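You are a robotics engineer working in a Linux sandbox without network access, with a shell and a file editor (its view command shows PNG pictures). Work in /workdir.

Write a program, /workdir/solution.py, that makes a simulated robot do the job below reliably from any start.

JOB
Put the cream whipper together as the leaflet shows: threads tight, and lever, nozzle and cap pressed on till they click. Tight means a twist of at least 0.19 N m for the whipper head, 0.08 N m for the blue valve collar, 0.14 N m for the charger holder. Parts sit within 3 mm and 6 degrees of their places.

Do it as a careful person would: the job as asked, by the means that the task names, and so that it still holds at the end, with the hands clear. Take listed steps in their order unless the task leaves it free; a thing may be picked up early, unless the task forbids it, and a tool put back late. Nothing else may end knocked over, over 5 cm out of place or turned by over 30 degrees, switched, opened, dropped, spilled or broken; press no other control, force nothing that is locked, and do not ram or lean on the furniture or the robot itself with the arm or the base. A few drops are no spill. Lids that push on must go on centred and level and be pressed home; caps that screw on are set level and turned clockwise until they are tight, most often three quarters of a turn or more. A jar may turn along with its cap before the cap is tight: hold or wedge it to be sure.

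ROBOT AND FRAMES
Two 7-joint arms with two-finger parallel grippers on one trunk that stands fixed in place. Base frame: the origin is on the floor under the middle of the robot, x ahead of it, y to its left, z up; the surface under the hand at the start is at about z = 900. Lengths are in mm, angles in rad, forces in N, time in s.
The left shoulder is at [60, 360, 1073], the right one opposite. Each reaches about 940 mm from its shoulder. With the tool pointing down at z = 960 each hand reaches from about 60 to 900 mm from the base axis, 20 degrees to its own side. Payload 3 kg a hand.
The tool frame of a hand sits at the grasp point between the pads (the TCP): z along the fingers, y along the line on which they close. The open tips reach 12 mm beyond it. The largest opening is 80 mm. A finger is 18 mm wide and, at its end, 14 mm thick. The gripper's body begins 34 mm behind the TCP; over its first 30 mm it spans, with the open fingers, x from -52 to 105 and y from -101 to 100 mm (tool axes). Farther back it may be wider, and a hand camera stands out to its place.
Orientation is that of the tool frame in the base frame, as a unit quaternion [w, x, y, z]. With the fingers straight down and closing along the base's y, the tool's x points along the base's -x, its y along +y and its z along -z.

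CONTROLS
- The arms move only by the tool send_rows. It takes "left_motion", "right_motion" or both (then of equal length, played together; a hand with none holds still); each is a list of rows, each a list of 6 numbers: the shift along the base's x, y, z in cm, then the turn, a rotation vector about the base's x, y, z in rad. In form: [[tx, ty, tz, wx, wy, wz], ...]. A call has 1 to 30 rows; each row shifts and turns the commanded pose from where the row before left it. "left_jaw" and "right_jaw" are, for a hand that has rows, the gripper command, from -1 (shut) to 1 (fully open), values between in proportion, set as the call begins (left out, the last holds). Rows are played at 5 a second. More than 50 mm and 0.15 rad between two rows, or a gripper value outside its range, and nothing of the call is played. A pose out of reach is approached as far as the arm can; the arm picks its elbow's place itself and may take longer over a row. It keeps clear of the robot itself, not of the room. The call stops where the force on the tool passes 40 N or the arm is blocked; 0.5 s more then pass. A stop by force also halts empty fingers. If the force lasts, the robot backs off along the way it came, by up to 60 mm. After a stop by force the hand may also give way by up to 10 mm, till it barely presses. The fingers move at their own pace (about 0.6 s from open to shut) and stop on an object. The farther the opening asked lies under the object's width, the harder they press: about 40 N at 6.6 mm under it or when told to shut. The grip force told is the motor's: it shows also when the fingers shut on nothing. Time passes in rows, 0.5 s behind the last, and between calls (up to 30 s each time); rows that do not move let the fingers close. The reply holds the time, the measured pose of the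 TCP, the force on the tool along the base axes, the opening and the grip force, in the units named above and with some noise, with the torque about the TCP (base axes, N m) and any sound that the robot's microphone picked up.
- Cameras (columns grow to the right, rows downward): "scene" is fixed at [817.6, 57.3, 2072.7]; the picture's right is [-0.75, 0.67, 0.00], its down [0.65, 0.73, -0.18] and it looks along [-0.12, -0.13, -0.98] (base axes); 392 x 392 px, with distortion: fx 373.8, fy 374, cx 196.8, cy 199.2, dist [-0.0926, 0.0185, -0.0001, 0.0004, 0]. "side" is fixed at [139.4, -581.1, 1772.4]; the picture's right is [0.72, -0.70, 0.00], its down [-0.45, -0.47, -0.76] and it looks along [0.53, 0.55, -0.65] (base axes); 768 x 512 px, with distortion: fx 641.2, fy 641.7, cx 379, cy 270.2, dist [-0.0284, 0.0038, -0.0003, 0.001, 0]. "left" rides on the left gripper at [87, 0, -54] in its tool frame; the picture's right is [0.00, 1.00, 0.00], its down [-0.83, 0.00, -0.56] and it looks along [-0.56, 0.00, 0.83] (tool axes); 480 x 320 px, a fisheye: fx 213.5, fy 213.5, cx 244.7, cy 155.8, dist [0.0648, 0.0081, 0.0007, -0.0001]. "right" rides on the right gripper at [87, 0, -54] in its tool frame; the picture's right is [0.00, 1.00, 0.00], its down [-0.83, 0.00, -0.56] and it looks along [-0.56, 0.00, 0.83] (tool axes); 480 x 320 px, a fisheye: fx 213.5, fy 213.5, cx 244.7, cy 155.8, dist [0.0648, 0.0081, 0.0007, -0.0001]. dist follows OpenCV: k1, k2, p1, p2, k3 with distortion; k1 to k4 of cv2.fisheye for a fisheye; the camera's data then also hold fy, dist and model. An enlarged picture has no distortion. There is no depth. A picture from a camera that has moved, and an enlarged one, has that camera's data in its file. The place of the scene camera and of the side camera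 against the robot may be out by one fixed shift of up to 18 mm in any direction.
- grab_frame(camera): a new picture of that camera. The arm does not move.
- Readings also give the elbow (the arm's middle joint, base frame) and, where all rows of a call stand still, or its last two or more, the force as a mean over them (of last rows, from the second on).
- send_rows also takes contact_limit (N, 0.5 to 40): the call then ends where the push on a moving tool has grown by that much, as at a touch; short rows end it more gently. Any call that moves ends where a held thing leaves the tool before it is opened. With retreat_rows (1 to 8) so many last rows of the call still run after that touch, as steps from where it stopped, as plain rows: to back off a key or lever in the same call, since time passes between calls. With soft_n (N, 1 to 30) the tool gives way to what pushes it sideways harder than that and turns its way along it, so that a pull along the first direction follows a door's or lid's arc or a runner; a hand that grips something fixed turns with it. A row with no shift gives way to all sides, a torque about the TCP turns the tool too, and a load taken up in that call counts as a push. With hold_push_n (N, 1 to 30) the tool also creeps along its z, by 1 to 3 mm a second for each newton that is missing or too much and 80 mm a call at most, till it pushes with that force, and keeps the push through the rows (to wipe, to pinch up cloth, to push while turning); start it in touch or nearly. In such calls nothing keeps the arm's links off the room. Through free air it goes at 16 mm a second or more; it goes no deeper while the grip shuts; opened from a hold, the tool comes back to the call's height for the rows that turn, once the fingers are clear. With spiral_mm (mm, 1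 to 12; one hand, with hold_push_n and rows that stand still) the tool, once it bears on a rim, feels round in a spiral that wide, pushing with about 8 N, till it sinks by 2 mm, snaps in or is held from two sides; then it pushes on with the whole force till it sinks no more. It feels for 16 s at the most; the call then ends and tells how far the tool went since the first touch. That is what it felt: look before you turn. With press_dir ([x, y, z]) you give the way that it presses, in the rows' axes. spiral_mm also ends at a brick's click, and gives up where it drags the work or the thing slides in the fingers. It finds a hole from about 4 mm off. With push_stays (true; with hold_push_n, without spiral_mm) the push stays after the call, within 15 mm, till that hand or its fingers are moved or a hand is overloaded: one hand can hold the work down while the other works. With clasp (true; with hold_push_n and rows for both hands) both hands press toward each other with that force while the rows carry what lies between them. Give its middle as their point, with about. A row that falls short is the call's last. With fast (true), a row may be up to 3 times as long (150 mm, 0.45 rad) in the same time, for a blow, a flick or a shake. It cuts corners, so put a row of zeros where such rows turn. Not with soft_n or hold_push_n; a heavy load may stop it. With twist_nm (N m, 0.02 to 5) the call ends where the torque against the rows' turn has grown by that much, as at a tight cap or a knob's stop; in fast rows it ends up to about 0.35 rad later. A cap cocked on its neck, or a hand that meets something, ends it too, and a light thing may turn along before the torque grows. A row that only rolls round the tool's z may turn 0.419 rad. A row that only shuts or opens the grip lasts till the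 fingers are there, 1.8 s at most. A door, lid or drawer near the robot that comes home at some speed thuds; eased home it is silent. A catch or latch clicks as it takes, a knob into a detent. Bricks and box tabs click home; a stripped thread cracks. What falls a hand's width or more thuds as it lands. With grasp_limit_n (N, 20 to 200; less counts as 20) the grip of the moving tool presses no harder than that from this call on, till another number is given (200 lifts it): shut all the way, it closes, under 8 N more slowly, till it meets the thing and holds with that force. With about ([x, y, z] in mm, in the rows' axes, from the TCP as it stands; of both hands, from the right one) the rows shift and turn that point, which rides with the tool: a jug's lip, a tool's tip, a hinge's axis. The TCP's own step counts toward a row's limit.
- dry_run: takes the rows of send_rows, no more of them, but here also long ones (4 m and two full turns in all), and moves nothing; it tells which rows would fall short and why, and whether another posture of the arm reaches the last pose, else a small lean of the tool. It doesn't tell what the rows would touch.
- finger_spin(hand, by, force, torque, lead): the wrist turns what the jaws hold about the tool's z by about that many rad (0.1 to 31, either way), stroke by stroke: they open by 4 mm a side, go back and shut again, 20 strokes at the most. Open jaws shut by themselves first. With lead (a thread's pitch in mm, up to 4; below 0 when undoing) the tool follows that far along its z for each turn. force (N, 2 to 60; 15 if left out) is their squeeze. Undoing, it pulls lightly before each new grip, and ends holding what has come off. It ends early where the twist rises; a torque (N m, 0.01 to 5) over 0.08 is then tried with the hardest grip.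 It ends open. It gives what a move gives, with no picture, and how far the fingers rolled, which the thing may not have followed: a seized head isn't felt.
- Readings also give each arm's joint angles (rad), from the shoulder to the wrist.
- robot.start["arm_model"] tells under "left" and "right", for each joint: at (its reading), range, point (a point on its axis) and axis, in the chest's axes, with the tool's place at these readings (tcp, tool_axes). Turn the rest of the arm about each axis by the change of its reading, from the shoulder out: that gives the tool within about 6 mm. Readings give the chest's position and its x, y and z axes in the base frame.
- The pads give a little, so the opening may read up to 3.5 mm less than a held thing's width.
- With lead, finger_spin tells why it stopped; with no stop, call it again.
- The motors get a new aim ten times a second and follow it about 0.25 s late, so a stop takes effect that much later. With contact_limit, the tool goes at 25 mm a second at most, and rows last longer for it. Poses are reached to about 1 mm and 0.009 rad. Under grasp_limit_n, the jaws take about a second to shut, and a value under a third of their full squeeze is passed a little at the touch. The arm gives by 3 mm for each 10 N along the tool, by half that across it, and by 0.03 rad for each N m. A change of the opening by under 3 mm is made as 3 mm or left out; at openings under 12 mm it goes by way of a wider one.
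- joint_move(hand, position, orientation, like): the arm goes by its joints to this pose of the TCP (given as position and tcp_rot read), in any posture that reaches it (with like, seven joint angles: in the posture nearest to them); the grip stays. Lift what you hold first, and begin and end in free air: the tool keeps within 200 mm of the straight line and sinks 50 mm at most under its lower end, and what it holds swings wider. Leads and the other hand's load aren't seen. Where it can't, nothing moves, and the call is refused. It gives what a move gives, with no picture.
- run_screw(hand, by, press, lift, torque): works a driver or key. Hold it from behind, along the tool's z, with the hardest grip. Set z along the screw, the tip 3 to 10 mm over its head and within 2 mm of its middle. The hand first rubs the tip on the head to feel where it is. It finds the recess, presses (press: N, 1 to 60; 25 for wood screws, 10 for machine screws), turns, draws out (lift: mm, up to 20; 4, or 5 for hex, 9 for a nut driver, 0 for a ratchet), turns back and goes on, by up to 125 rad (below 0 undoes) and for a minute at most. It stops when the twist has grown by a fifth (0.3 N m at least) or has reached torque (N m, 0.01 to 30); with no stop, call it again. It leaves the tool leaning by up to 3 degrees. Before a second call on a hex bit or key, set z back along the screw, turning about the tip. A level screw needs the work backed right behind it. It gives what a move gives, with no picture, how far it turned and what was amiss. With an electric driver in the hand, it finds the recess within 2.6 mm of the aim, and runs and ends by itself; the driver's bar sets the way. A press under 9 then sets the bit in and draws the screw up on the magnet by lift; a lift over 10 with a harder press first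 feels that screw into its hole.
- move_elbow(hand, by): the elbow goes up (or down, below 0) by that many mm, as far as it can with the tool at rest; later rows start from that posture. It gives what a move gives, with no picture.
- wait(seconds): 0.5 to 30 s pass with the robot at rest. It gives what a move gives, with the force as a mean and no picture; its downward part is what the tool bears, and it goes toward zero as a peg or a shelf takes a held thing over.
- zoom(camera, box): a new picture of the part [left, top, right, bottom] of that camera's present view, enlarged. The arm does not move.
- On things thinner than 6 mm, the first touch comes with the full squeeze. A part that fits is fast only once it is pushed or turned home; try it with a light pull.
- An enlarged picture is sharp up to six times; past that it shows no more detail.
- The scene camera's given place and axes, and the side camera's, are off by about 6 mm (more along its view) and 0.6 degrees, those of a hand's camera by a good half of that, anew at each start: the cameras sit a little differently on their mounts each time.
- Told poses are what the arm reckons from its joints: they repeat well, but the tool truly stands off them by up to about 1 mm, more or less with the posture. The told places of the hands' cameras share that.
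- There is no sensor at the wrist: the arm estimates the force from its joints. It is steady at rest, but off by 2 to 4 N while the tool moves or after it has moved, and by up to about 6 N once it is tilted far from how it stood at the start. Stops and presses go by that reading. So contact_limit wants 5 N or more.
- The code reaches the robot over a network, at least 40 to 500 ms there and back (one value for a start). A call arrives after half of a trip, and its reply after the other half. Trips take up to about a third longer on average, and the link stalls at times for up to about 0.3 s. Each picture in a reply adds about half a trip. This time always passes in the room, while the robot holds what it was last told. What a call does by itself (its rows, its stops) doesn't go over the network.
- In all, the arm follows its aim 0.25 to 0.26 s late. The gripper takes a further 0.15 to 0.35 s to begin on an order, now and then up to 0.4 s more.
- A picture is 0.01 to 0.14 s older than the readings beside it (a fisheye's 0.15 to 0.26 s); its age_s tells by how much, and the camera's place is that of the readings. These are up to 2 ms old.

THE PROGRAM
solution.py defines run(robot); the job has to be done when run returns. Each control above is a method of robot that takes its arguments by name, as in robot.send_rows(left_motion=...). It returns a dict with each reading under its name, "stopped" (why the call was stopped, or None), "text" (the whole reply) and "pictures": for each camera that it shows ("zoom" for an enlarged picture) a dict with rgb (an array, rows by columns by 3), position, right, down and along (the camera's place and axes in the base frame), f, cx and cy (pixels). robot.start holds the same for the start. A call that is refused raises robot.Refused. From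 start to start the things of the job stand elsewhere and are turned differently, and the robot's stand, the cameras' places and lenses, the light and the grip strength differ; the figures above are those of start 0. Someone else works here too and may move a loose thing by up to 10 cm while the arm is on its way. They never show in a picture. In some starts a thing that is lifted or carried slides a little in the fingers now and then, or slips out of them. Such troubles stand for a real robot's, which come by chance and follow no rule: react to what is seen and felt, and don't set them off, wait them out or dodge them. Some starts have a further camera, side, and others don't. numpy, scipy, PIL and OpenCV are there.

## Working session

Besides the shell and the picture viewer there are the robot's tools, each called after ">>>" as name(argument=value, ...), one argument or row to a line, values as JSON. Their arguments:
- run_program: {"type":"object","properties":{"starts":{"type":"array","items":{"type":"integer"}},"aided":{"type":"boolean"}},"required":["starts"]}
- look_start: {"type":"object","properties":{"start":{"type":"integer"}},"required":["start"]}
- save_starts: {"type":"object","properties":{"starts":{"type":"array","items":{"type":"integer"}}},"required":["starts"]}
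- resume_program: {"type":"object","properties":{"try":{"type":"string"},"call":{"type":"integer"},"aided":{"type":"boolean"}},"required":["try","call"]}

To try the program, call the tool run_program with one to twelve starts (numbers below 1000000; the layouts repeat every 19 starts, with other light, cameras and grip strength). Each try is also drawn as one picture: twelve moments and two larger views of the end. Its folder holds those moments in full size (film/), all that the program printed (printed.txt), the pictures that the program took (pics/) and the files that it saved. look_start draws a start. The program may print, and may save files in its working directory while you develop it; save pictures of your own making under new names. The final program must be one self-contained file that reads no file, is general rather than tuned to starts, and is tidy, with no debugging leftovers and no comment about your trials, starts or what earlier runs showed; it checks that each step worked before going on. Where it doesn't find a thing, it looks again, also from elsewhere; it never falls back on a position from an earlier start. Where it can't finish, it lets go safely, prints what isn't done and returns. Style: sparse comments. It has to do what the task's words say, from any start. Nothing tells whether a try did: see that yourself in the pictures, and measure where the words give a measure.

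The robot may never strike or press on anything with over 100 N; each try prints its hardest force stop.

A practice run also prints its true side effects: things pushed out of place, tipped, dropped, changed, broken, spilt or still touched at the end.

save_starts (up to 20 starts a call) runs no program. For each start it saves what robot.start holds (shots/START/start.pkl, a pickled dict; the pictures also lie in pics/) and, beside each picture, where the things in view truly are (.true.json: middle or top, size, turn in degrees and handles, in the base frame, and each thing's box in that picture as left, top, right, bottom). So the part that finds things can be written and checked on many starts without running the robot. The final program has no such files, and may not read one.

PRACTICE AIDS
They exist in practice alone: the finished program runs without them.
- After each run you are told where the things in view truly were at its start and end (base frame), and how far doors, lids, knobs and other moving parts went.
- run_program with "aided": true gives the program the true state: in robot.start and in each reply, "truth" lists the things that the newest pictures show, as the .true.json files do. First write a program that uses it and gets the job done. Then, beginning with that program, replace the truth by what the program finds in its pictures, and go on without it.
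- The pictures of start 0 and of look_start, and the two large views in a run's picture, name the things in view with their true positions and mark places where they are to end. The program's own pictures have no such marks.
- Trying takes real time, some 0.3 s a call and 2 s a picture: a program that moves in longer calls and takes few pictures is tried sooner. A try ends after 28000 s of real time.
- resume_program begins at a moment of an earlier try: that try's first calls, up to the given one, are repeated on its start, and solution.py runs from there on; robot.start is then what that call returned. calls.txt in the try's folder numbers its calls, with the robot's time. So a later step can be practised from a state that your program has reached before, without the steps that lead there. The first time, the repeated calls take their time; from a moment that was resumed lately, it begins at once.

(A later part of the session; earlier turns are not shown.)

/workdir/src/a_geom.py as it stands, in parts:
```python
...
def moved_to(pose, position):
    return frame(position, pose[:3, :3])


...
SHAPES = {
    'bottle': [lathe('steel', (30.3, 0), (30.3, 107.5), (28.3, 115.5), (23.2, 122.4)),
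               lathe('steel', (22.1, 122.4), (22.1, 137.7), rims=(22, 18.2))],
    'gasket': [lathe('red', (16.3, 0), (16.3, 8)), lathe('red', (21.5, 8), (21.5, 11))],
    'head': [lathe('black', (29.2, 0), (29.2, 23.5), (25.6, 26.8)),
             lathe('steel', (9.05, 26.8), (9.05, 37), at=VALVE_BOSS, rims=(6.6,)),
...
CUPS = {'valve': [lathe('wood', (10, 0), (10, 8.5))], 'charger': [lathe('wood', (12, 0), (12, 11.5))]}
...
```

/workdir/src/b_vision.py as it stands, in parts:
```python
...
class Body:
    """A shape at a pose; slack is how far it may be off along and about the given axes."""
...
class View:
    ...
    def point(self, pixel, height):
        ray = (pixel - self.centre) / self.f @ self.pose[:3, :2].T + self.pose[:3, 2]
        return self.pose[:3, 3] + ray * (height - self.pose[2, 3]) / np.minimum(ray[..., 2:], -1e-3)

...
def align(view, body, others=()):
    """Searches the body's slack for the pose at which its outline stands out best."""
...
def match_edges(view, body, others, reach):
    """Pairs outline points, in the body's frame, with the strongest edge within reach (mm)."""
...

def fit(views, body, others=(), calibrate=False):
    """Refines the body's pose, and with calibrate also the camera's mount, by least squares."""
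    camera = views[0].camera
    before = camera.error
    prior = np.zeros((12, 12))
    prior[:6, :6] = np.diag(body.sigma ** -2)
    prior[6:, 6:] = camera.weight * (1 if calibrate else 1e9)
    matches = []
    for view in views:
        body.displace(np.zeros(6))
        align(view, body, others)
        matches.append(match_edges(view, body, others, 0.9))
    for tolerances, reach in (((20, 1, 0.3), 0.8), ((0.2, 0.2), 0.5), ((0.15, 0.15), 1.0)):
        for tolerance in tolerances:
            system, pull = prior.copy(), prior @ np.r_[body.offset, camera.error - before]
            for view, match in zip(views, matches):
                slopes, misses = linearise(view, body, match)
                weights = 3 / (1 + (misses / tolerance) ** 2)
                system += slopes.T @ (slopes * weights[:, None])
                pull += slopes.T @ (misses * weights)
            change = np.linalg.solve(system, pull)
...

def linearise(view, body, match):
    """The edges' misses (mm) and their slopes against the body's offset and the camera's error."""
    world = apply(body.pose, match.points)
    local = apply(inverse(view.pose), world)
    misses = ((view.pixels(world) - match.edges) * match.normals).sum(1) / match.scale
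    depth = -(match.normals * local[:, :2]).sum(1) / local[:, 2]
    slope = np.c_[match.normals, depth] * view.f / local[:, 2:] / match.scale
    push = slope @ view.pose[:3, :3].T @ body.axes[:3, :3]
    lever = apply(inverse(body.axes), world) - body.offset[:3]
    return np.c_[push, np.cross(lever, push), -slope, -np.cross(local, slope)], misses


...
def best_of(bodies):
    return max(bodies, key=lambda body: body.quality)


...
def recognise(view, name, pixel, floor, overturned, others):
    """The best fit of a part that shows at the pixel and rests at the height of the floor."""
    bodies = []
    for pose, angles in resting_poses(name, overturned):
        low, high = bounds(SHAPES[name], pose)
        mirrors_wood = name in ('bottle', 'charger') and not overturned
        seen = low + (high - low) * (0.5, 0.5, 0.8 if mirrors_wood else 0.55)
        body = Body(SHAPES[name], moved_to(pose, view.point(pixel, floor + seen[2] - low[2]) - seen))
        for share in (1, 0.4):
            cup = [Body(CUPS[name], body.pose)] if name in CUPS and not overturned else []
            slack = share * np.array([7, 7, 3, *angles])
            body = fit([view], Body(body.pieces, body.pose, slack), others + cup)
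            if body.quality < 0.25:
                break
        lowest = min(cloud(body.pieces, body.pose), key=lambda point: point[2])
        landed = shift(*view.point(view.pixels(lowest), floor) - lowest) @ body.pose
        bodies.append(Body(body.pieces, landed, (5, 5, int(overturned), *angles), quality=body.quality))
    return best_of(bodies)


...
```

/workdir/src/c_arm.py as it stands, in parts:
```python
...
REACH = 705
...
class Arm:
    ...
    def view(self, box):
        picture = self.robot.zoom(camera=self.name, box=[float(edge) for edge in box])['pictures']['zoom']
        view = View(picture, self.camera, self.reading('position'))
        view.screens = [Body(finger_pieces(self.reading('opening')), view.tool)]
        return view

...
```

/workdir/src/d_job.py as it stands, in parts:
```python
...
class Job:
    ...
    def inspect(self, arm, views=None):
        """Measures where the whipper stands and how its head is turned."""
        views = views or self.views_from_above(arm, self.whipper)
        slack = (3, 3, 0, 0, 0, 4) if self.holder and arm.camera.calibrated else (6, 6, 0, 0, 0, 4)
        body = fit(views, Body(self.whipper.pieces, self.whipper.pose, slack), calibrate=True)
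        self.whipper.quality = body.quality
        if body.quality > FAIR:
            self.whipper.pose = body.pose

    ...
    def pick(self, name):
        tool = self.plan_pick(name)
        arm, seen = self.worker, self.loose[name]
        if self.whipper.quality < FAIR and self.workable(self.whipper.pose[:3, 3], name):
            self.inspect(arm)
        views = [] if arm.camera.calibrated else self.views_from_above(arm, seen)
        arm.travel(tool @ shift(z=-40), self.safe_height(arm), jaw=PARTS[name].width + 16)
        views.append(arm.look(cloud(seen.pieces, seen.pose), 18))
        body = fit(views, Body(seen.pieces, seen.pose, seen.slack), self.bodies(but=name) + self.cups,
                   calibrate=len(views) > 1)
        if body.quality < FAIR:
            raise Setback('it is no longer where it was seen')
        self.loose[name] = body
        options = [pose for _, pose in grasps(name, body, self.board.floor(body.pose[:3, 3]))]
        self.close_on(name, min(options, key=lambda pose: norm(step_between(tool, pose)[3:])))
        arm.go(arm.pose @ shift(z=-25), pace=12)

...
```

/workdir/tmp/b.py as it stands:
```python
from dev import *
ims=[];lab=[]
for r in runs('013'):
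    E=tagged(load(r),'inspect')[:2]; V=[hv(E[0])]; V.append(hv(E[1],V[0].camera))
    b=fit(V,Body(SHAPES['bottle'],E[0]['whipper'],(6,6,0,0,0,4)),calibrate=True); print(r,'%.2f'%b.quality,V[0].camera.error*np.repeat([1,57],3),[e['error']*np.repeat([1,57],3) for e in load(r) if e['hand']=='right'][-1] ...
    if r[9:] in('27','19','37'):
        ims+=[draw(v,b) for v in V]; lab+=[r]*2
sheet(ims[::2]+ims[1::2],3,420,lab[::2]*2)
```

View /workdir/tmp/m.png

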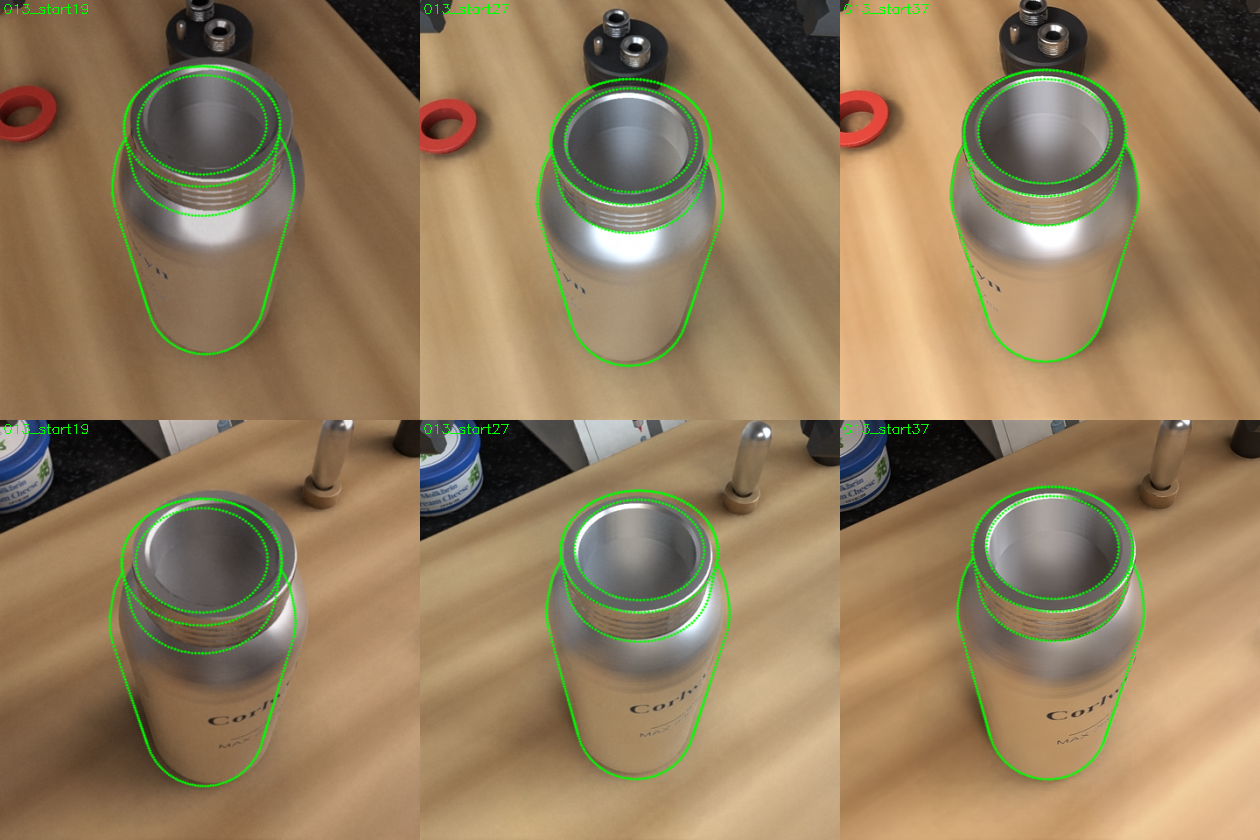

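```bash
cd /workdir && export PYTHONPATH=.:$PYTHONPATH OMP_NUM_THREADS=1 OPENBLAS_NUM_THREADS=1 && python - <<'E'
s=open('src/b_vision.py').read()
a=s.index("def fit(views"); b=s.index("    for tolerances, reach in")
s=s[:a]+'''def fit(views, body, others=()):
    """Refines the body's pose by least squares; several views refine the camera's mount too."""
    camera, calibrate = views[0].camera, len(views) > 1
    before = camera.error
    prior = np.zeros((12, 12))
    prior[:6, :6] = np.diag(body.sigma ** -2)
    prior[6:, 6:] = camera.weight * (1 if calibrate else 1e9)
    if calibrate:
        starts = [fit_loosely(view, body, 1 if camera.calibrated else 5, others) for view in views]
    else:
        align(views[0], body, others)
        starts = [body]
    matches = [match_edges(view, start, others, 0.9) for view, start in zip(views, starts)]
'''+s[b:]
s=s.replace('''def linearise(''','''def fit_loosely(view, body, height_slack, others):
    """Fits in two rounds, with the height left free to take up the error of the camera's place."""
    slack = np.maximum(body.slack, (0, 0, height_slack, 0, 0, 0))
    first = fit([view], Body(body.pieces, body.pose, slack), others)
    if first.quality < 0.2:
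        return first
    return best_of([first, fit([view], Body(body.pieces, first.pose, slack / 2), others)])


def linearise(''')
a=s.index("        body = Body(SHAPES[name], moved_to(pose, view.point"); b=s.index("        lowest = min(")
s=s[:a]+'''        pose = moved_to(pose, view.point(pixel, floor + seen[2] - low[2]) - seen)
        cup = [Body(CUPS[name], pose)] if name in CUPS and not overturned else []
        body = fit_loosely(view, Body(SHAPES[name], pose, (7, 7, 0, *angles)), 3, others + cup)
'''+s[b:]
open('src/b_vision.py','w').write(s)
s=open('src/d_job.py').read()
s=s.replace(", calibrate=True)",")").replace(""",
                   calibrate=len(views) > 1)""",")")
open('src/d_job.py','w').write(s)
E
sed -i 's/,calibrate=True)/)/' tmp/b.py; python tmp/b.py; cut -c1-175 runs/013_start20/log.txt | grep -v "twist\|PRINT\|found\|inspect" | sed -n '5,75p'
```

```text
013_start19 0.64 [ 3.04 -1.36  3.73  0.3   0.03 -0.08] [ 2.7  -1.16  2.94  0.14  0.05 -0.03]
013_start20 0.68 [-1.03 -0.4  -0.1   0.34  0.23  0.19] [-1.09 -0.13 -0.4   0.34  0.25  0.18]
013_start21 0.67 [ 0.86  4.79 -1.15  0.22 -0.02 -0.05] [ 0.55  4.95 -1.57  0.2  -0.03 -0.01]
013_start23 0.65 [3.96 1.13 3.78 0.35 0.3  0.07] [0. 0. 0. 0. 0. 0.]
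013_start25 0.72 [-5.43  2.51 -0.13 -0.32  0.21  0.29] [-5.69  2.68 -0.48 -0.37  0.24  0.27]
013_start27 0.68 [-0.42  0.2  -7.74 -0.04 -0.18 -0.1 ] [0. 0. 0. 0. 0. 0.]
013_start29 0.64 [-0.65  1.89 -2.09  0.17  0.03  0.07] [-0.71  1.91 -2.44  0.13  0.06  0.02]
013_start37 0.68 [-0.28 -1.67  3.15  0.07 -0.27 -0.17] [-0.62 -1.42  3.16  0.05 -0.23 -0.15]
  46.8 PLAN gasket left yaw 0 lean 0 bottle [583. -82.] | bottle 582,-82,964 y0 t0
  65.7 gripped gasket q1.00 err [-0.1  0.8 -0. ] o 26.4 3.6
  70.8 hover gasket yaw -2 q0.72 whipper err [ 0.8 -0.  -0. ] held q0.21 [ 0.4  0.  15.2] err [-0.3 -0.2  0.5]
  77.8     lower/go [ 582.8  -82.2 1114.5] F [-0.6 -1.5  0.7] o 26.4 3.5 | gasket 582,-82,1099 y-3 t0
  77.8 lower gasket True off [-0.3 -0.1  5.3] | gasket 582,-82,1099 y-3 t0
  88.1 probe gasket 0.5 | gasket 582,-82,1094 y-3 t0 | bottle 582,-82,964 y0 t0
  95.3 PLAN head left yaw 0 lean 0 bottle [582.5 -81.9] | bottle 582,-82,964 y0 t0
 106.9 gripped head q0.75 err [ 0.2 -0.  -0.2] dyaw 0.5 o 57.4 42.4
 112.4 hover head yaw -0 q0.66 whipper err [ 0.6 -0.1 -0. ] held q0.57 [-0.8 -0.  21. ] err [0.7 0.4 0.3] dyaw 0.1
 120.3     lower/go [ 582.2  -82.  1116.2] F [ 0.  -1.3 -2.3] o 57.4 42.2 | head 582,-82,1095 y0 t0
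 120.3 lower head True off [0.4 0.1 8.2] | head 582,-82,1095 y0 t0
 193.0 probe head 0.8 | head 582,-82,1087 y168 t0 | bottle 582,-82,964 y-12 t0
 200.9 read_head q0.76 err [ 0.1 -0.1 -0. ] dyaw 0.0 | head 582,-82,1087 y168 t0
 200.9 PLAN valve left yaw 0 lean 0 bottle [582.  -82.1] | bottle 582,-82,964 y-12 t0
 213.8 gripped valve q0.88 err [-0.1 -0.  -0. ] o 10.7 42.5
 219.9 hover valve yaw 3 q0.81 whipper err [-0.   0.1 -0. ] dyaw 0.1 held q0.84 [-0.1 -0.  26.5] err [-0.  -0.3  0.3]
 226.8     lower/go [ 578.8  -97.6 1138.8] F [ 1.2 -0.1  0.7] o 10.7 43.4 | valve 579,-98,1112 y3 t0
 226.8 lower valve True off [ 0.1 -0.3  0.3] | valve 579,-98,1112 y3 t0
 237.2 probe valve 0.5 | valve 579,-98,1112 y3 t0 | bottle 582,-82,964 y-12 t0
 244.8 PLAN collar left yaw 0 lean 0 bottle [582.1 -82.1] | bottle 582,-82,964 y-12 t0
 255.7 gripped collar q0.96 err [-0.2  0.1 -0. ] o 23.5 42.7
 262.0 hover collar yaw 3 q0.78 whipper err [ 0.1  0.  -0. ] dyaw 0.5 held q0.98 [ 0.1 -0.  26.3] err [-0.5 -0.   0.6]
 269.0     lower/go [ 578.6  -97.1 1144.3] F [-1.1  0.5 -1.1] o 23.2 42.9 | collar 579,-97,1118 y19 t0
 269.0 lower collar True off [-0.4  0.3  4.5] | collar 579,-97,1118 y19 t0
 345.9 probe collar 0.2 | collar 579,-97,1113 y19 t0 | bottle 582,-82,964 y-11 t0
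 388.2 PLAN lever right yaw -1 lean 0 bottle [583. -22.] | bottle 583,-22,964 y-11 t0
 406.4 gripped lever q1.00 err [-0.2  0.1 -0. ] dyaw 0.2 o 12.2 43.1
 416.5 hover lever yaw 168 q0.64 whipper err [ 0.1  0.6 -0. ] dyaw -0.8 held q0.94 [-6.5 -0.  14.1] err [ 0.5  0.6 -0.1] dyaw 0.3
 424.9     lower/go [ 608.8  -26.7 1127.9] F [ 1.2 -0.4  3. ] o 12.2 42.9 | lever 620,-29,1114 y168 t0
 424.9 lower lever True off [0.1 0.  0.3] | lever 620,-29,1114 y168 t0
 426.0     fasten/press [ 608.8  -26.7 1127.8] F [ 1.1 -0.5  5.9] o 12.2 42.9 | lever 620,-29,1114 y168 t0
 427.1     fasten/press [ 608.8  -26.6 1127.8] F [ 0.9 -0.8  9.1] o 12.2 42.6 | lever 620,-29,1114 y168 t0
 428.4     fasten/press [ 608.8  -26.7 1127.6] F [-0.2 -0.8 13. ] o 12.2 43.0 | lever 620,-29,1113 y168 t1
 429.5     fasten/press [ 608.7  -26.7 1127.6] F [ 0.3  1.7 15.5] o 12.2 43.2 | lever 620,-29,1113 y168 t1
 430.6     fasten/press [ 608.8  -26.8 1126.8] F [-1.9 -1.5 17. ] o 12.2 43.2 | lever 621,-29,1113 y168 t0 heard: snap
 431.5     fasten/press [ 608.8  -26.8 1126.8] F [-1.8 -0.7  2.4] o 12.2 43.1 | lever 621,-29,1113 y168 t0
 442.0 probe lever -0.4 | lever 620,-29,1113 y168 t0 | bottle 583,-22,964 y-11 t0
 451.2 PLAN charger right yaw 0 lean 0 bottle [582.9 -21.8] | bottle 583,-22,964 y-11 t0
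 462.1 gripped charger q0.90 err [ 0.4 -0.2  0. ] o 17.1 43.4
 468.0 hover charger yaw 32 q0.75 whipper err [-0.1  0.4 -0. ] dyaw -1.7 held q0.64 [ 0.5 -0.  52.5] err [ 0.4  0.3 -0.2]
 476.8     lower/go [ 587.1   -6.3 1164.7] F [0.2 0.6 1.2] o 17.1 42.8 | charger 586,-7,1112 y33 t0
 476.8 lower charger True off [0.4 0.2 0.2] | charger 586,-7,1112 y33 t0
 488.0 probe charger 0.4 | charger 586,-7,1112 y33 t0 | bottle 583,-22,964 y-11 t0
 495.8 PLAN holder right yaw 0 lean 0 bottle [583.1 -21.6] | bottle 583,-22,964 y-11 t0
 508.1 gripped holder q0.96 err [-0.3  0.3 -0.1] o 25.8 42.9
 514.6 hover holder yaw 2 q0.72 whipper err [-0.3  0.2  0. ] dyaw -1.8 held q0.89 [-0.1  0.  57.6] err [ 0.1  0.1 -0.4]
 524.0     lower/go [ 585.4   -7.2 1175.3] F [1.4 1.4 2.1] o 25.8 42.7 | holder 586,-7,1118 y2 t0
 524.0 lower holder True off [-0.5 -0.2  4.2] | holder 586,-7,1118 y2 t0
 591.6 probe holder -0.0 | holder 586,-7,1113 y2 t0 | bottle 583,-22,964 y-11 t0
 599.6 PLAN nozzle right yaw 0 lean 0 bottle [583.  -21.8] | bottle 583,-22,964 y-11 t0
 611.9 gripped nozzle q0.77 err [ 0.3  0.1 -0.1] o 17.7 43.3
 614.9     travel/go [ 615.6 -299.5 1099.2] F [ 0.3  0.3 -0.4] o 0.0 30.8 | nozzle 615,-300,964 y35 t0 stopped in row 4 (right hand): the held thing left the tool; the command
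 614.9 trouble [ 615.6 -299.5 1099.2] | nozzle 615,-300,964 y35 t0
 617.7 cleared | nozzle 615,-300,964 y35 t0
 619.9 scan right [ 615.6 -299.5]
 619.9 PLAN nozzle right yaw 0 lean 0 bottle [583.  -21.8] | bottle 583,-22,964 y-11 t0
 630.2 gripped nozzle q0.77 err [ 0.2  0.3 -0. ] o 17.7 43.2
 636.9 hover nozzle yaw 77 q0.75 whipper err [ 0.2  0.3 -0. ] dyaw -1.7 held q0.86 [ 0.2  0.  25.4] err [ 0.9  0.7 -0. ]
 645.4     lower/go [ 580.   -36.5 1172.4] F [ 0.6 -1.1  0.4] o 17.7 42.6 | nozzle 580,-37,1147 y112 t1
 645.4 lower nozzle True off [0.2 0.4 5.5] | nozzle 580,-37,1147 y112 t1
 646.5     fasten/press [ 579.9  -36.5 1172.4] F [ 0.9 -1.2  4.3] o 17.7 43.3 | nozzle 580,-37,1147 y112 t0
 647.6     fasten/press [ 579.9  -36.5 1172.4] F [ 0.5 -1.2  5.9] o 17.7 43.0 | nozzle 580,-37,1147 y112 t0
 648.7     fasten/press [ 579.9  -36.4 1171.7] F [ 0.  -1.3  9.2] o 17.7 42.7 | nozzle 580,-37,1146 y112 t0
 649.9     fasten/press [ 580.   -36.5 1170.9] F [ 0.6 -2.2 12.1] o 17.7 43.2 | nozzle 580,-37,1146 y112 t0
 651.0     fasten/press [ 580.   -36.5 1170.5] F [ 0.8 -2.7 14.1] o 17.7 43.2 | nozzle 580,-37,1145 y112 t0
 652.1     fasten/press [ 580.1  -36.3 1166.5] F [ 0.3 -1.2 12.3] o 17.7 43.5 | nozzle 580,-37,1141 y112 t0 heard: snap
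 653.0     fasten/press [ 580.1  -36.3 1166.5] F [ 1.2 -0.2  1.8] o 17.7 43.5 | nozzle 580,-37,1141 y112 t0
 664.2 probe nozzle -0.0 | nozzle 580,-37,1141 y112 t0 | bottle 583,-22,964 y-10 t0
 671.0 PLAN cap right yaw 0 lean 0 bottle [582.7 -21.5] | bottle 583,-22,964 y-10 t0
 683.2 gripped cap q1.00 err [ 0.4  0.4 -0.1] o 18.0 42.9
 689.9 hover cap yaw 62 q0.70 whipper err [-0.2  0.3 -0. ] dyaw -1.6 held q1.00 [-0.1 -0.  13.7] err [ 0.1  0.2 -0.2]
```

```bash
cd /workdir && cat > sum.sh <<'E'
#!/bin/bash
# summary of hook logs: ./sum.sh 013
for f in runs/$1_*/log.txt; do echo -n "${f:14:-8}: "; awk '/ lower [a-z]* (True|False)/{s=$0; sub(/.*off \[ */,"",s); sub(/\].*/,"",s); split(s,a," +"); printf "%s%s %s; ", substr($3,1,3), ($4=="True"?"":"!"), a[3]} /heard: snap/{s=$0; sub(/.*F \[ */,"",s); sub(/\].*/,"",s); split(s,a," +"); printf "(snap %s) ", a[3]} /went since/{printf "(spiral) "} /SLID/{printf "(SLID) "} /passed its limit/{printf "(FORCE) "} /out of reach/{printf "(REACH) "}' $f; echo; done
E
chmod +x sum.sh; ./sum.sh 013; grep -h SLID runs/013_*/log.txt; grep -h "gripped\|hover" runs/013_*/log.txt | awk '{k=$2" "$3; for(i=4;i<=NF;i++) if($i ~ /^q/){q=substr($i,2); if(!(k in m)||q<m[k]) m[k]=q; k=k"+"}} END{for(k in m) printf "%s %s; ",k,m[k]}'; echo; grep -h inspect runs/013_start{19,20,21,25,29,37}/log.txt | awk '{print $4}' | sort | head -8 | xargs; sed -n '24,75p' runs/013_start23/log.txt | grep -v "found\|scan\|cleared" | cut -c1-200 | tail -22
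```

```text
19: gas 4.5; hea 8.; val 1.9; col 4.3; lev 0.5; (snap 15.3) cha 0.5; (SLID) hol 5.2; noz 5.; (snap 11.3) cap 0.9; (snap 8.6) 
20: gas 5.3; hea 8.2; val 0.3; col 4.5; lev 0.3; (snap 17.) cha 0.2; hol 4.2; noz 5.5; (snap 12.3) cap 0.6; (snap 10.4) 
21: gas 4.9; hea 7.9; val 0.5; col 4.3; lev -0.1; (snap 16.1) cha 0.1; hol 4.4; noz 5.4; (snap 10.6) cap 0.9; (snap 9.1) 
23: (FORCE) 
25: gas 5.; hea 7.6; val 0.4; col 4.2; lev 0.5; (snap 16.3) cha 0.4; hol 4.3; noz 5.9; (snap 9.8) cap 0.8; (snap 10.) 
27: 
29: gas 4.6; hea 8.2; val 0.5; col 4.2; lev 0.2; (snap 15.7) 
37: gas 4.7; hea 8.2; val 0.5; col 4.3; lev 0.4; (snap 19.7) cha 0.8; hol 4.6; noz 4.9; (snap 10.4) cap 0.9; (snap 10.5) 
 489.3    SLID [ 0.3  0.  58. ] -> [ 0.4 -0.3 77.5] q0.86 err [-0.9  0.9  0.7]
gripped charger 0.84; hover collar 0.75; gripped cap 1.00; hover holder+ 0.88; hover cap 0.70; hover charger+ 0.58; gripped head 0.71; hover gasket+ 0.19; hover gasket 0.60; gripped holder 0.81; hover nozzle+ 0.73; gripped nozzle 0.69; hover charger 0.73; hover holder 0.71; hover lever 0.64; gripped collar 0.89; hover head 0.58; gripped lever 0.75; hover valve 0.77; hover cap+ 1.00; hover nozzle 0.70; hover collar+ 0.77; gripped valve 0.79; hover lever+ 0.81; hover valve+ 0.79; hover head+ 0.57; gripped gasket 0.66; 
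q0.22 q0.33 q0.45 q0.47 q0.52 q0.56 q0.58 q0.58
 111.6 PLAN gasket left yaw -90 lean 6 bottle [ 709.9 -160. ] | bottle 710,-160,964 y0 t0
 122.7 gripped gasket q0.78 err [ 0.5  0.9 -0.1] o 27.5 2.1
 126.5 PRINT gasket: the hand has no room to set it on
 126.5 trouble [ 648.2    7.3 1166.2] | gasket 648,6,1150 y6 t0
 139.1 PLAN gasket left yaw -90 lean 0 bottle [ 709.9 -160. ] | bottle 710,-160,964 y0 t0
 150.4 gripped gasket q0.96 err [ 0.1 -0.3 -0.1] o 27.2 3.0
 154.3 PRINT gasket: the hand has no room to set it on
 154.3 trouble [ 648.4    3.5 1163.5] | gasket 648,4,1148 y15 t1
 167.1 PLAN gasket left yaw -90 lean 0 bottle [ 709.9 -160. ] | bottle 710,-160,964 y0 t0
 177.2     close_on/go [652.7   3.1 987.2] F [-0.7 -0.2  1. ] o 59.0 0.1 | gasket 705,1,964 y20 t0
 177.2 PRINT gasket: the fingers met something on the way to it
 177.2 trouble [652.7   3.1 987.2] | gasket 705,1,964 y20 t0
 184.5 PLAN gasket left yaw -135 lean 0 bottle [ 709.9 -160. ] | bottle 710,-160,964 y0 t0
 196.9 gripped gasket q0.99 err [-0.2 -0.3  1. ] o 27.8 3.1
 200.8 PRINT gasket: the hand has no room to set it on
 200.8 trouble [ 692.6    7.9 1165.8] | gasket 693,8,1149 y20 t0
 215.0 PLAN gasket left yaw -135 lean 0 bottle [ 709.9 -160. ] | bottle 710,-160,964 y0 t0
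 227.6 gripped gasket q0.98 err [ 0.2  0.2 -0.1] o 27.5 3.1
 231.4 PRINT gasket: the hand has no room to set it on
 231.4 trouble [ 693.2    7.6 1164.3] | gasket 693,7,1149 y25 t0
 254.0 PRINT Not fitted: gasket, head, valve, collar, lever, charger, holder, nozzle, cap.
 254.0 END | bottle 710,-160,964 y0 t0 | gasket 430,399,1246 y161 t0 | head 780,-5,964 y0 t0 | valve 650,110,964 y0 t0 | collar 780,120,964 y0 t0 | lever 651,-300,964 y0 t0 | charger 795,-310,964 y0 t
```

```bash
cd /workdir && ls && wc -l src/*.py
```

```text
__pycache__
base0.py
build.sh
dev.py
exp2.py
exp3.py
exp4.py
exp_base.py
exp_head.py
hook.py
kin.py
lg.sh
mock.py
mont.py
pics
refit.py
runs
shapefit.py
sheet.py
shots
solution.py
src
start0
sum.sh
tmp
  165 src/a_geom.py
  373 src/b_vision.py
  188 src/c_arm.py
  497 src/d_job.py
 1223 total
```

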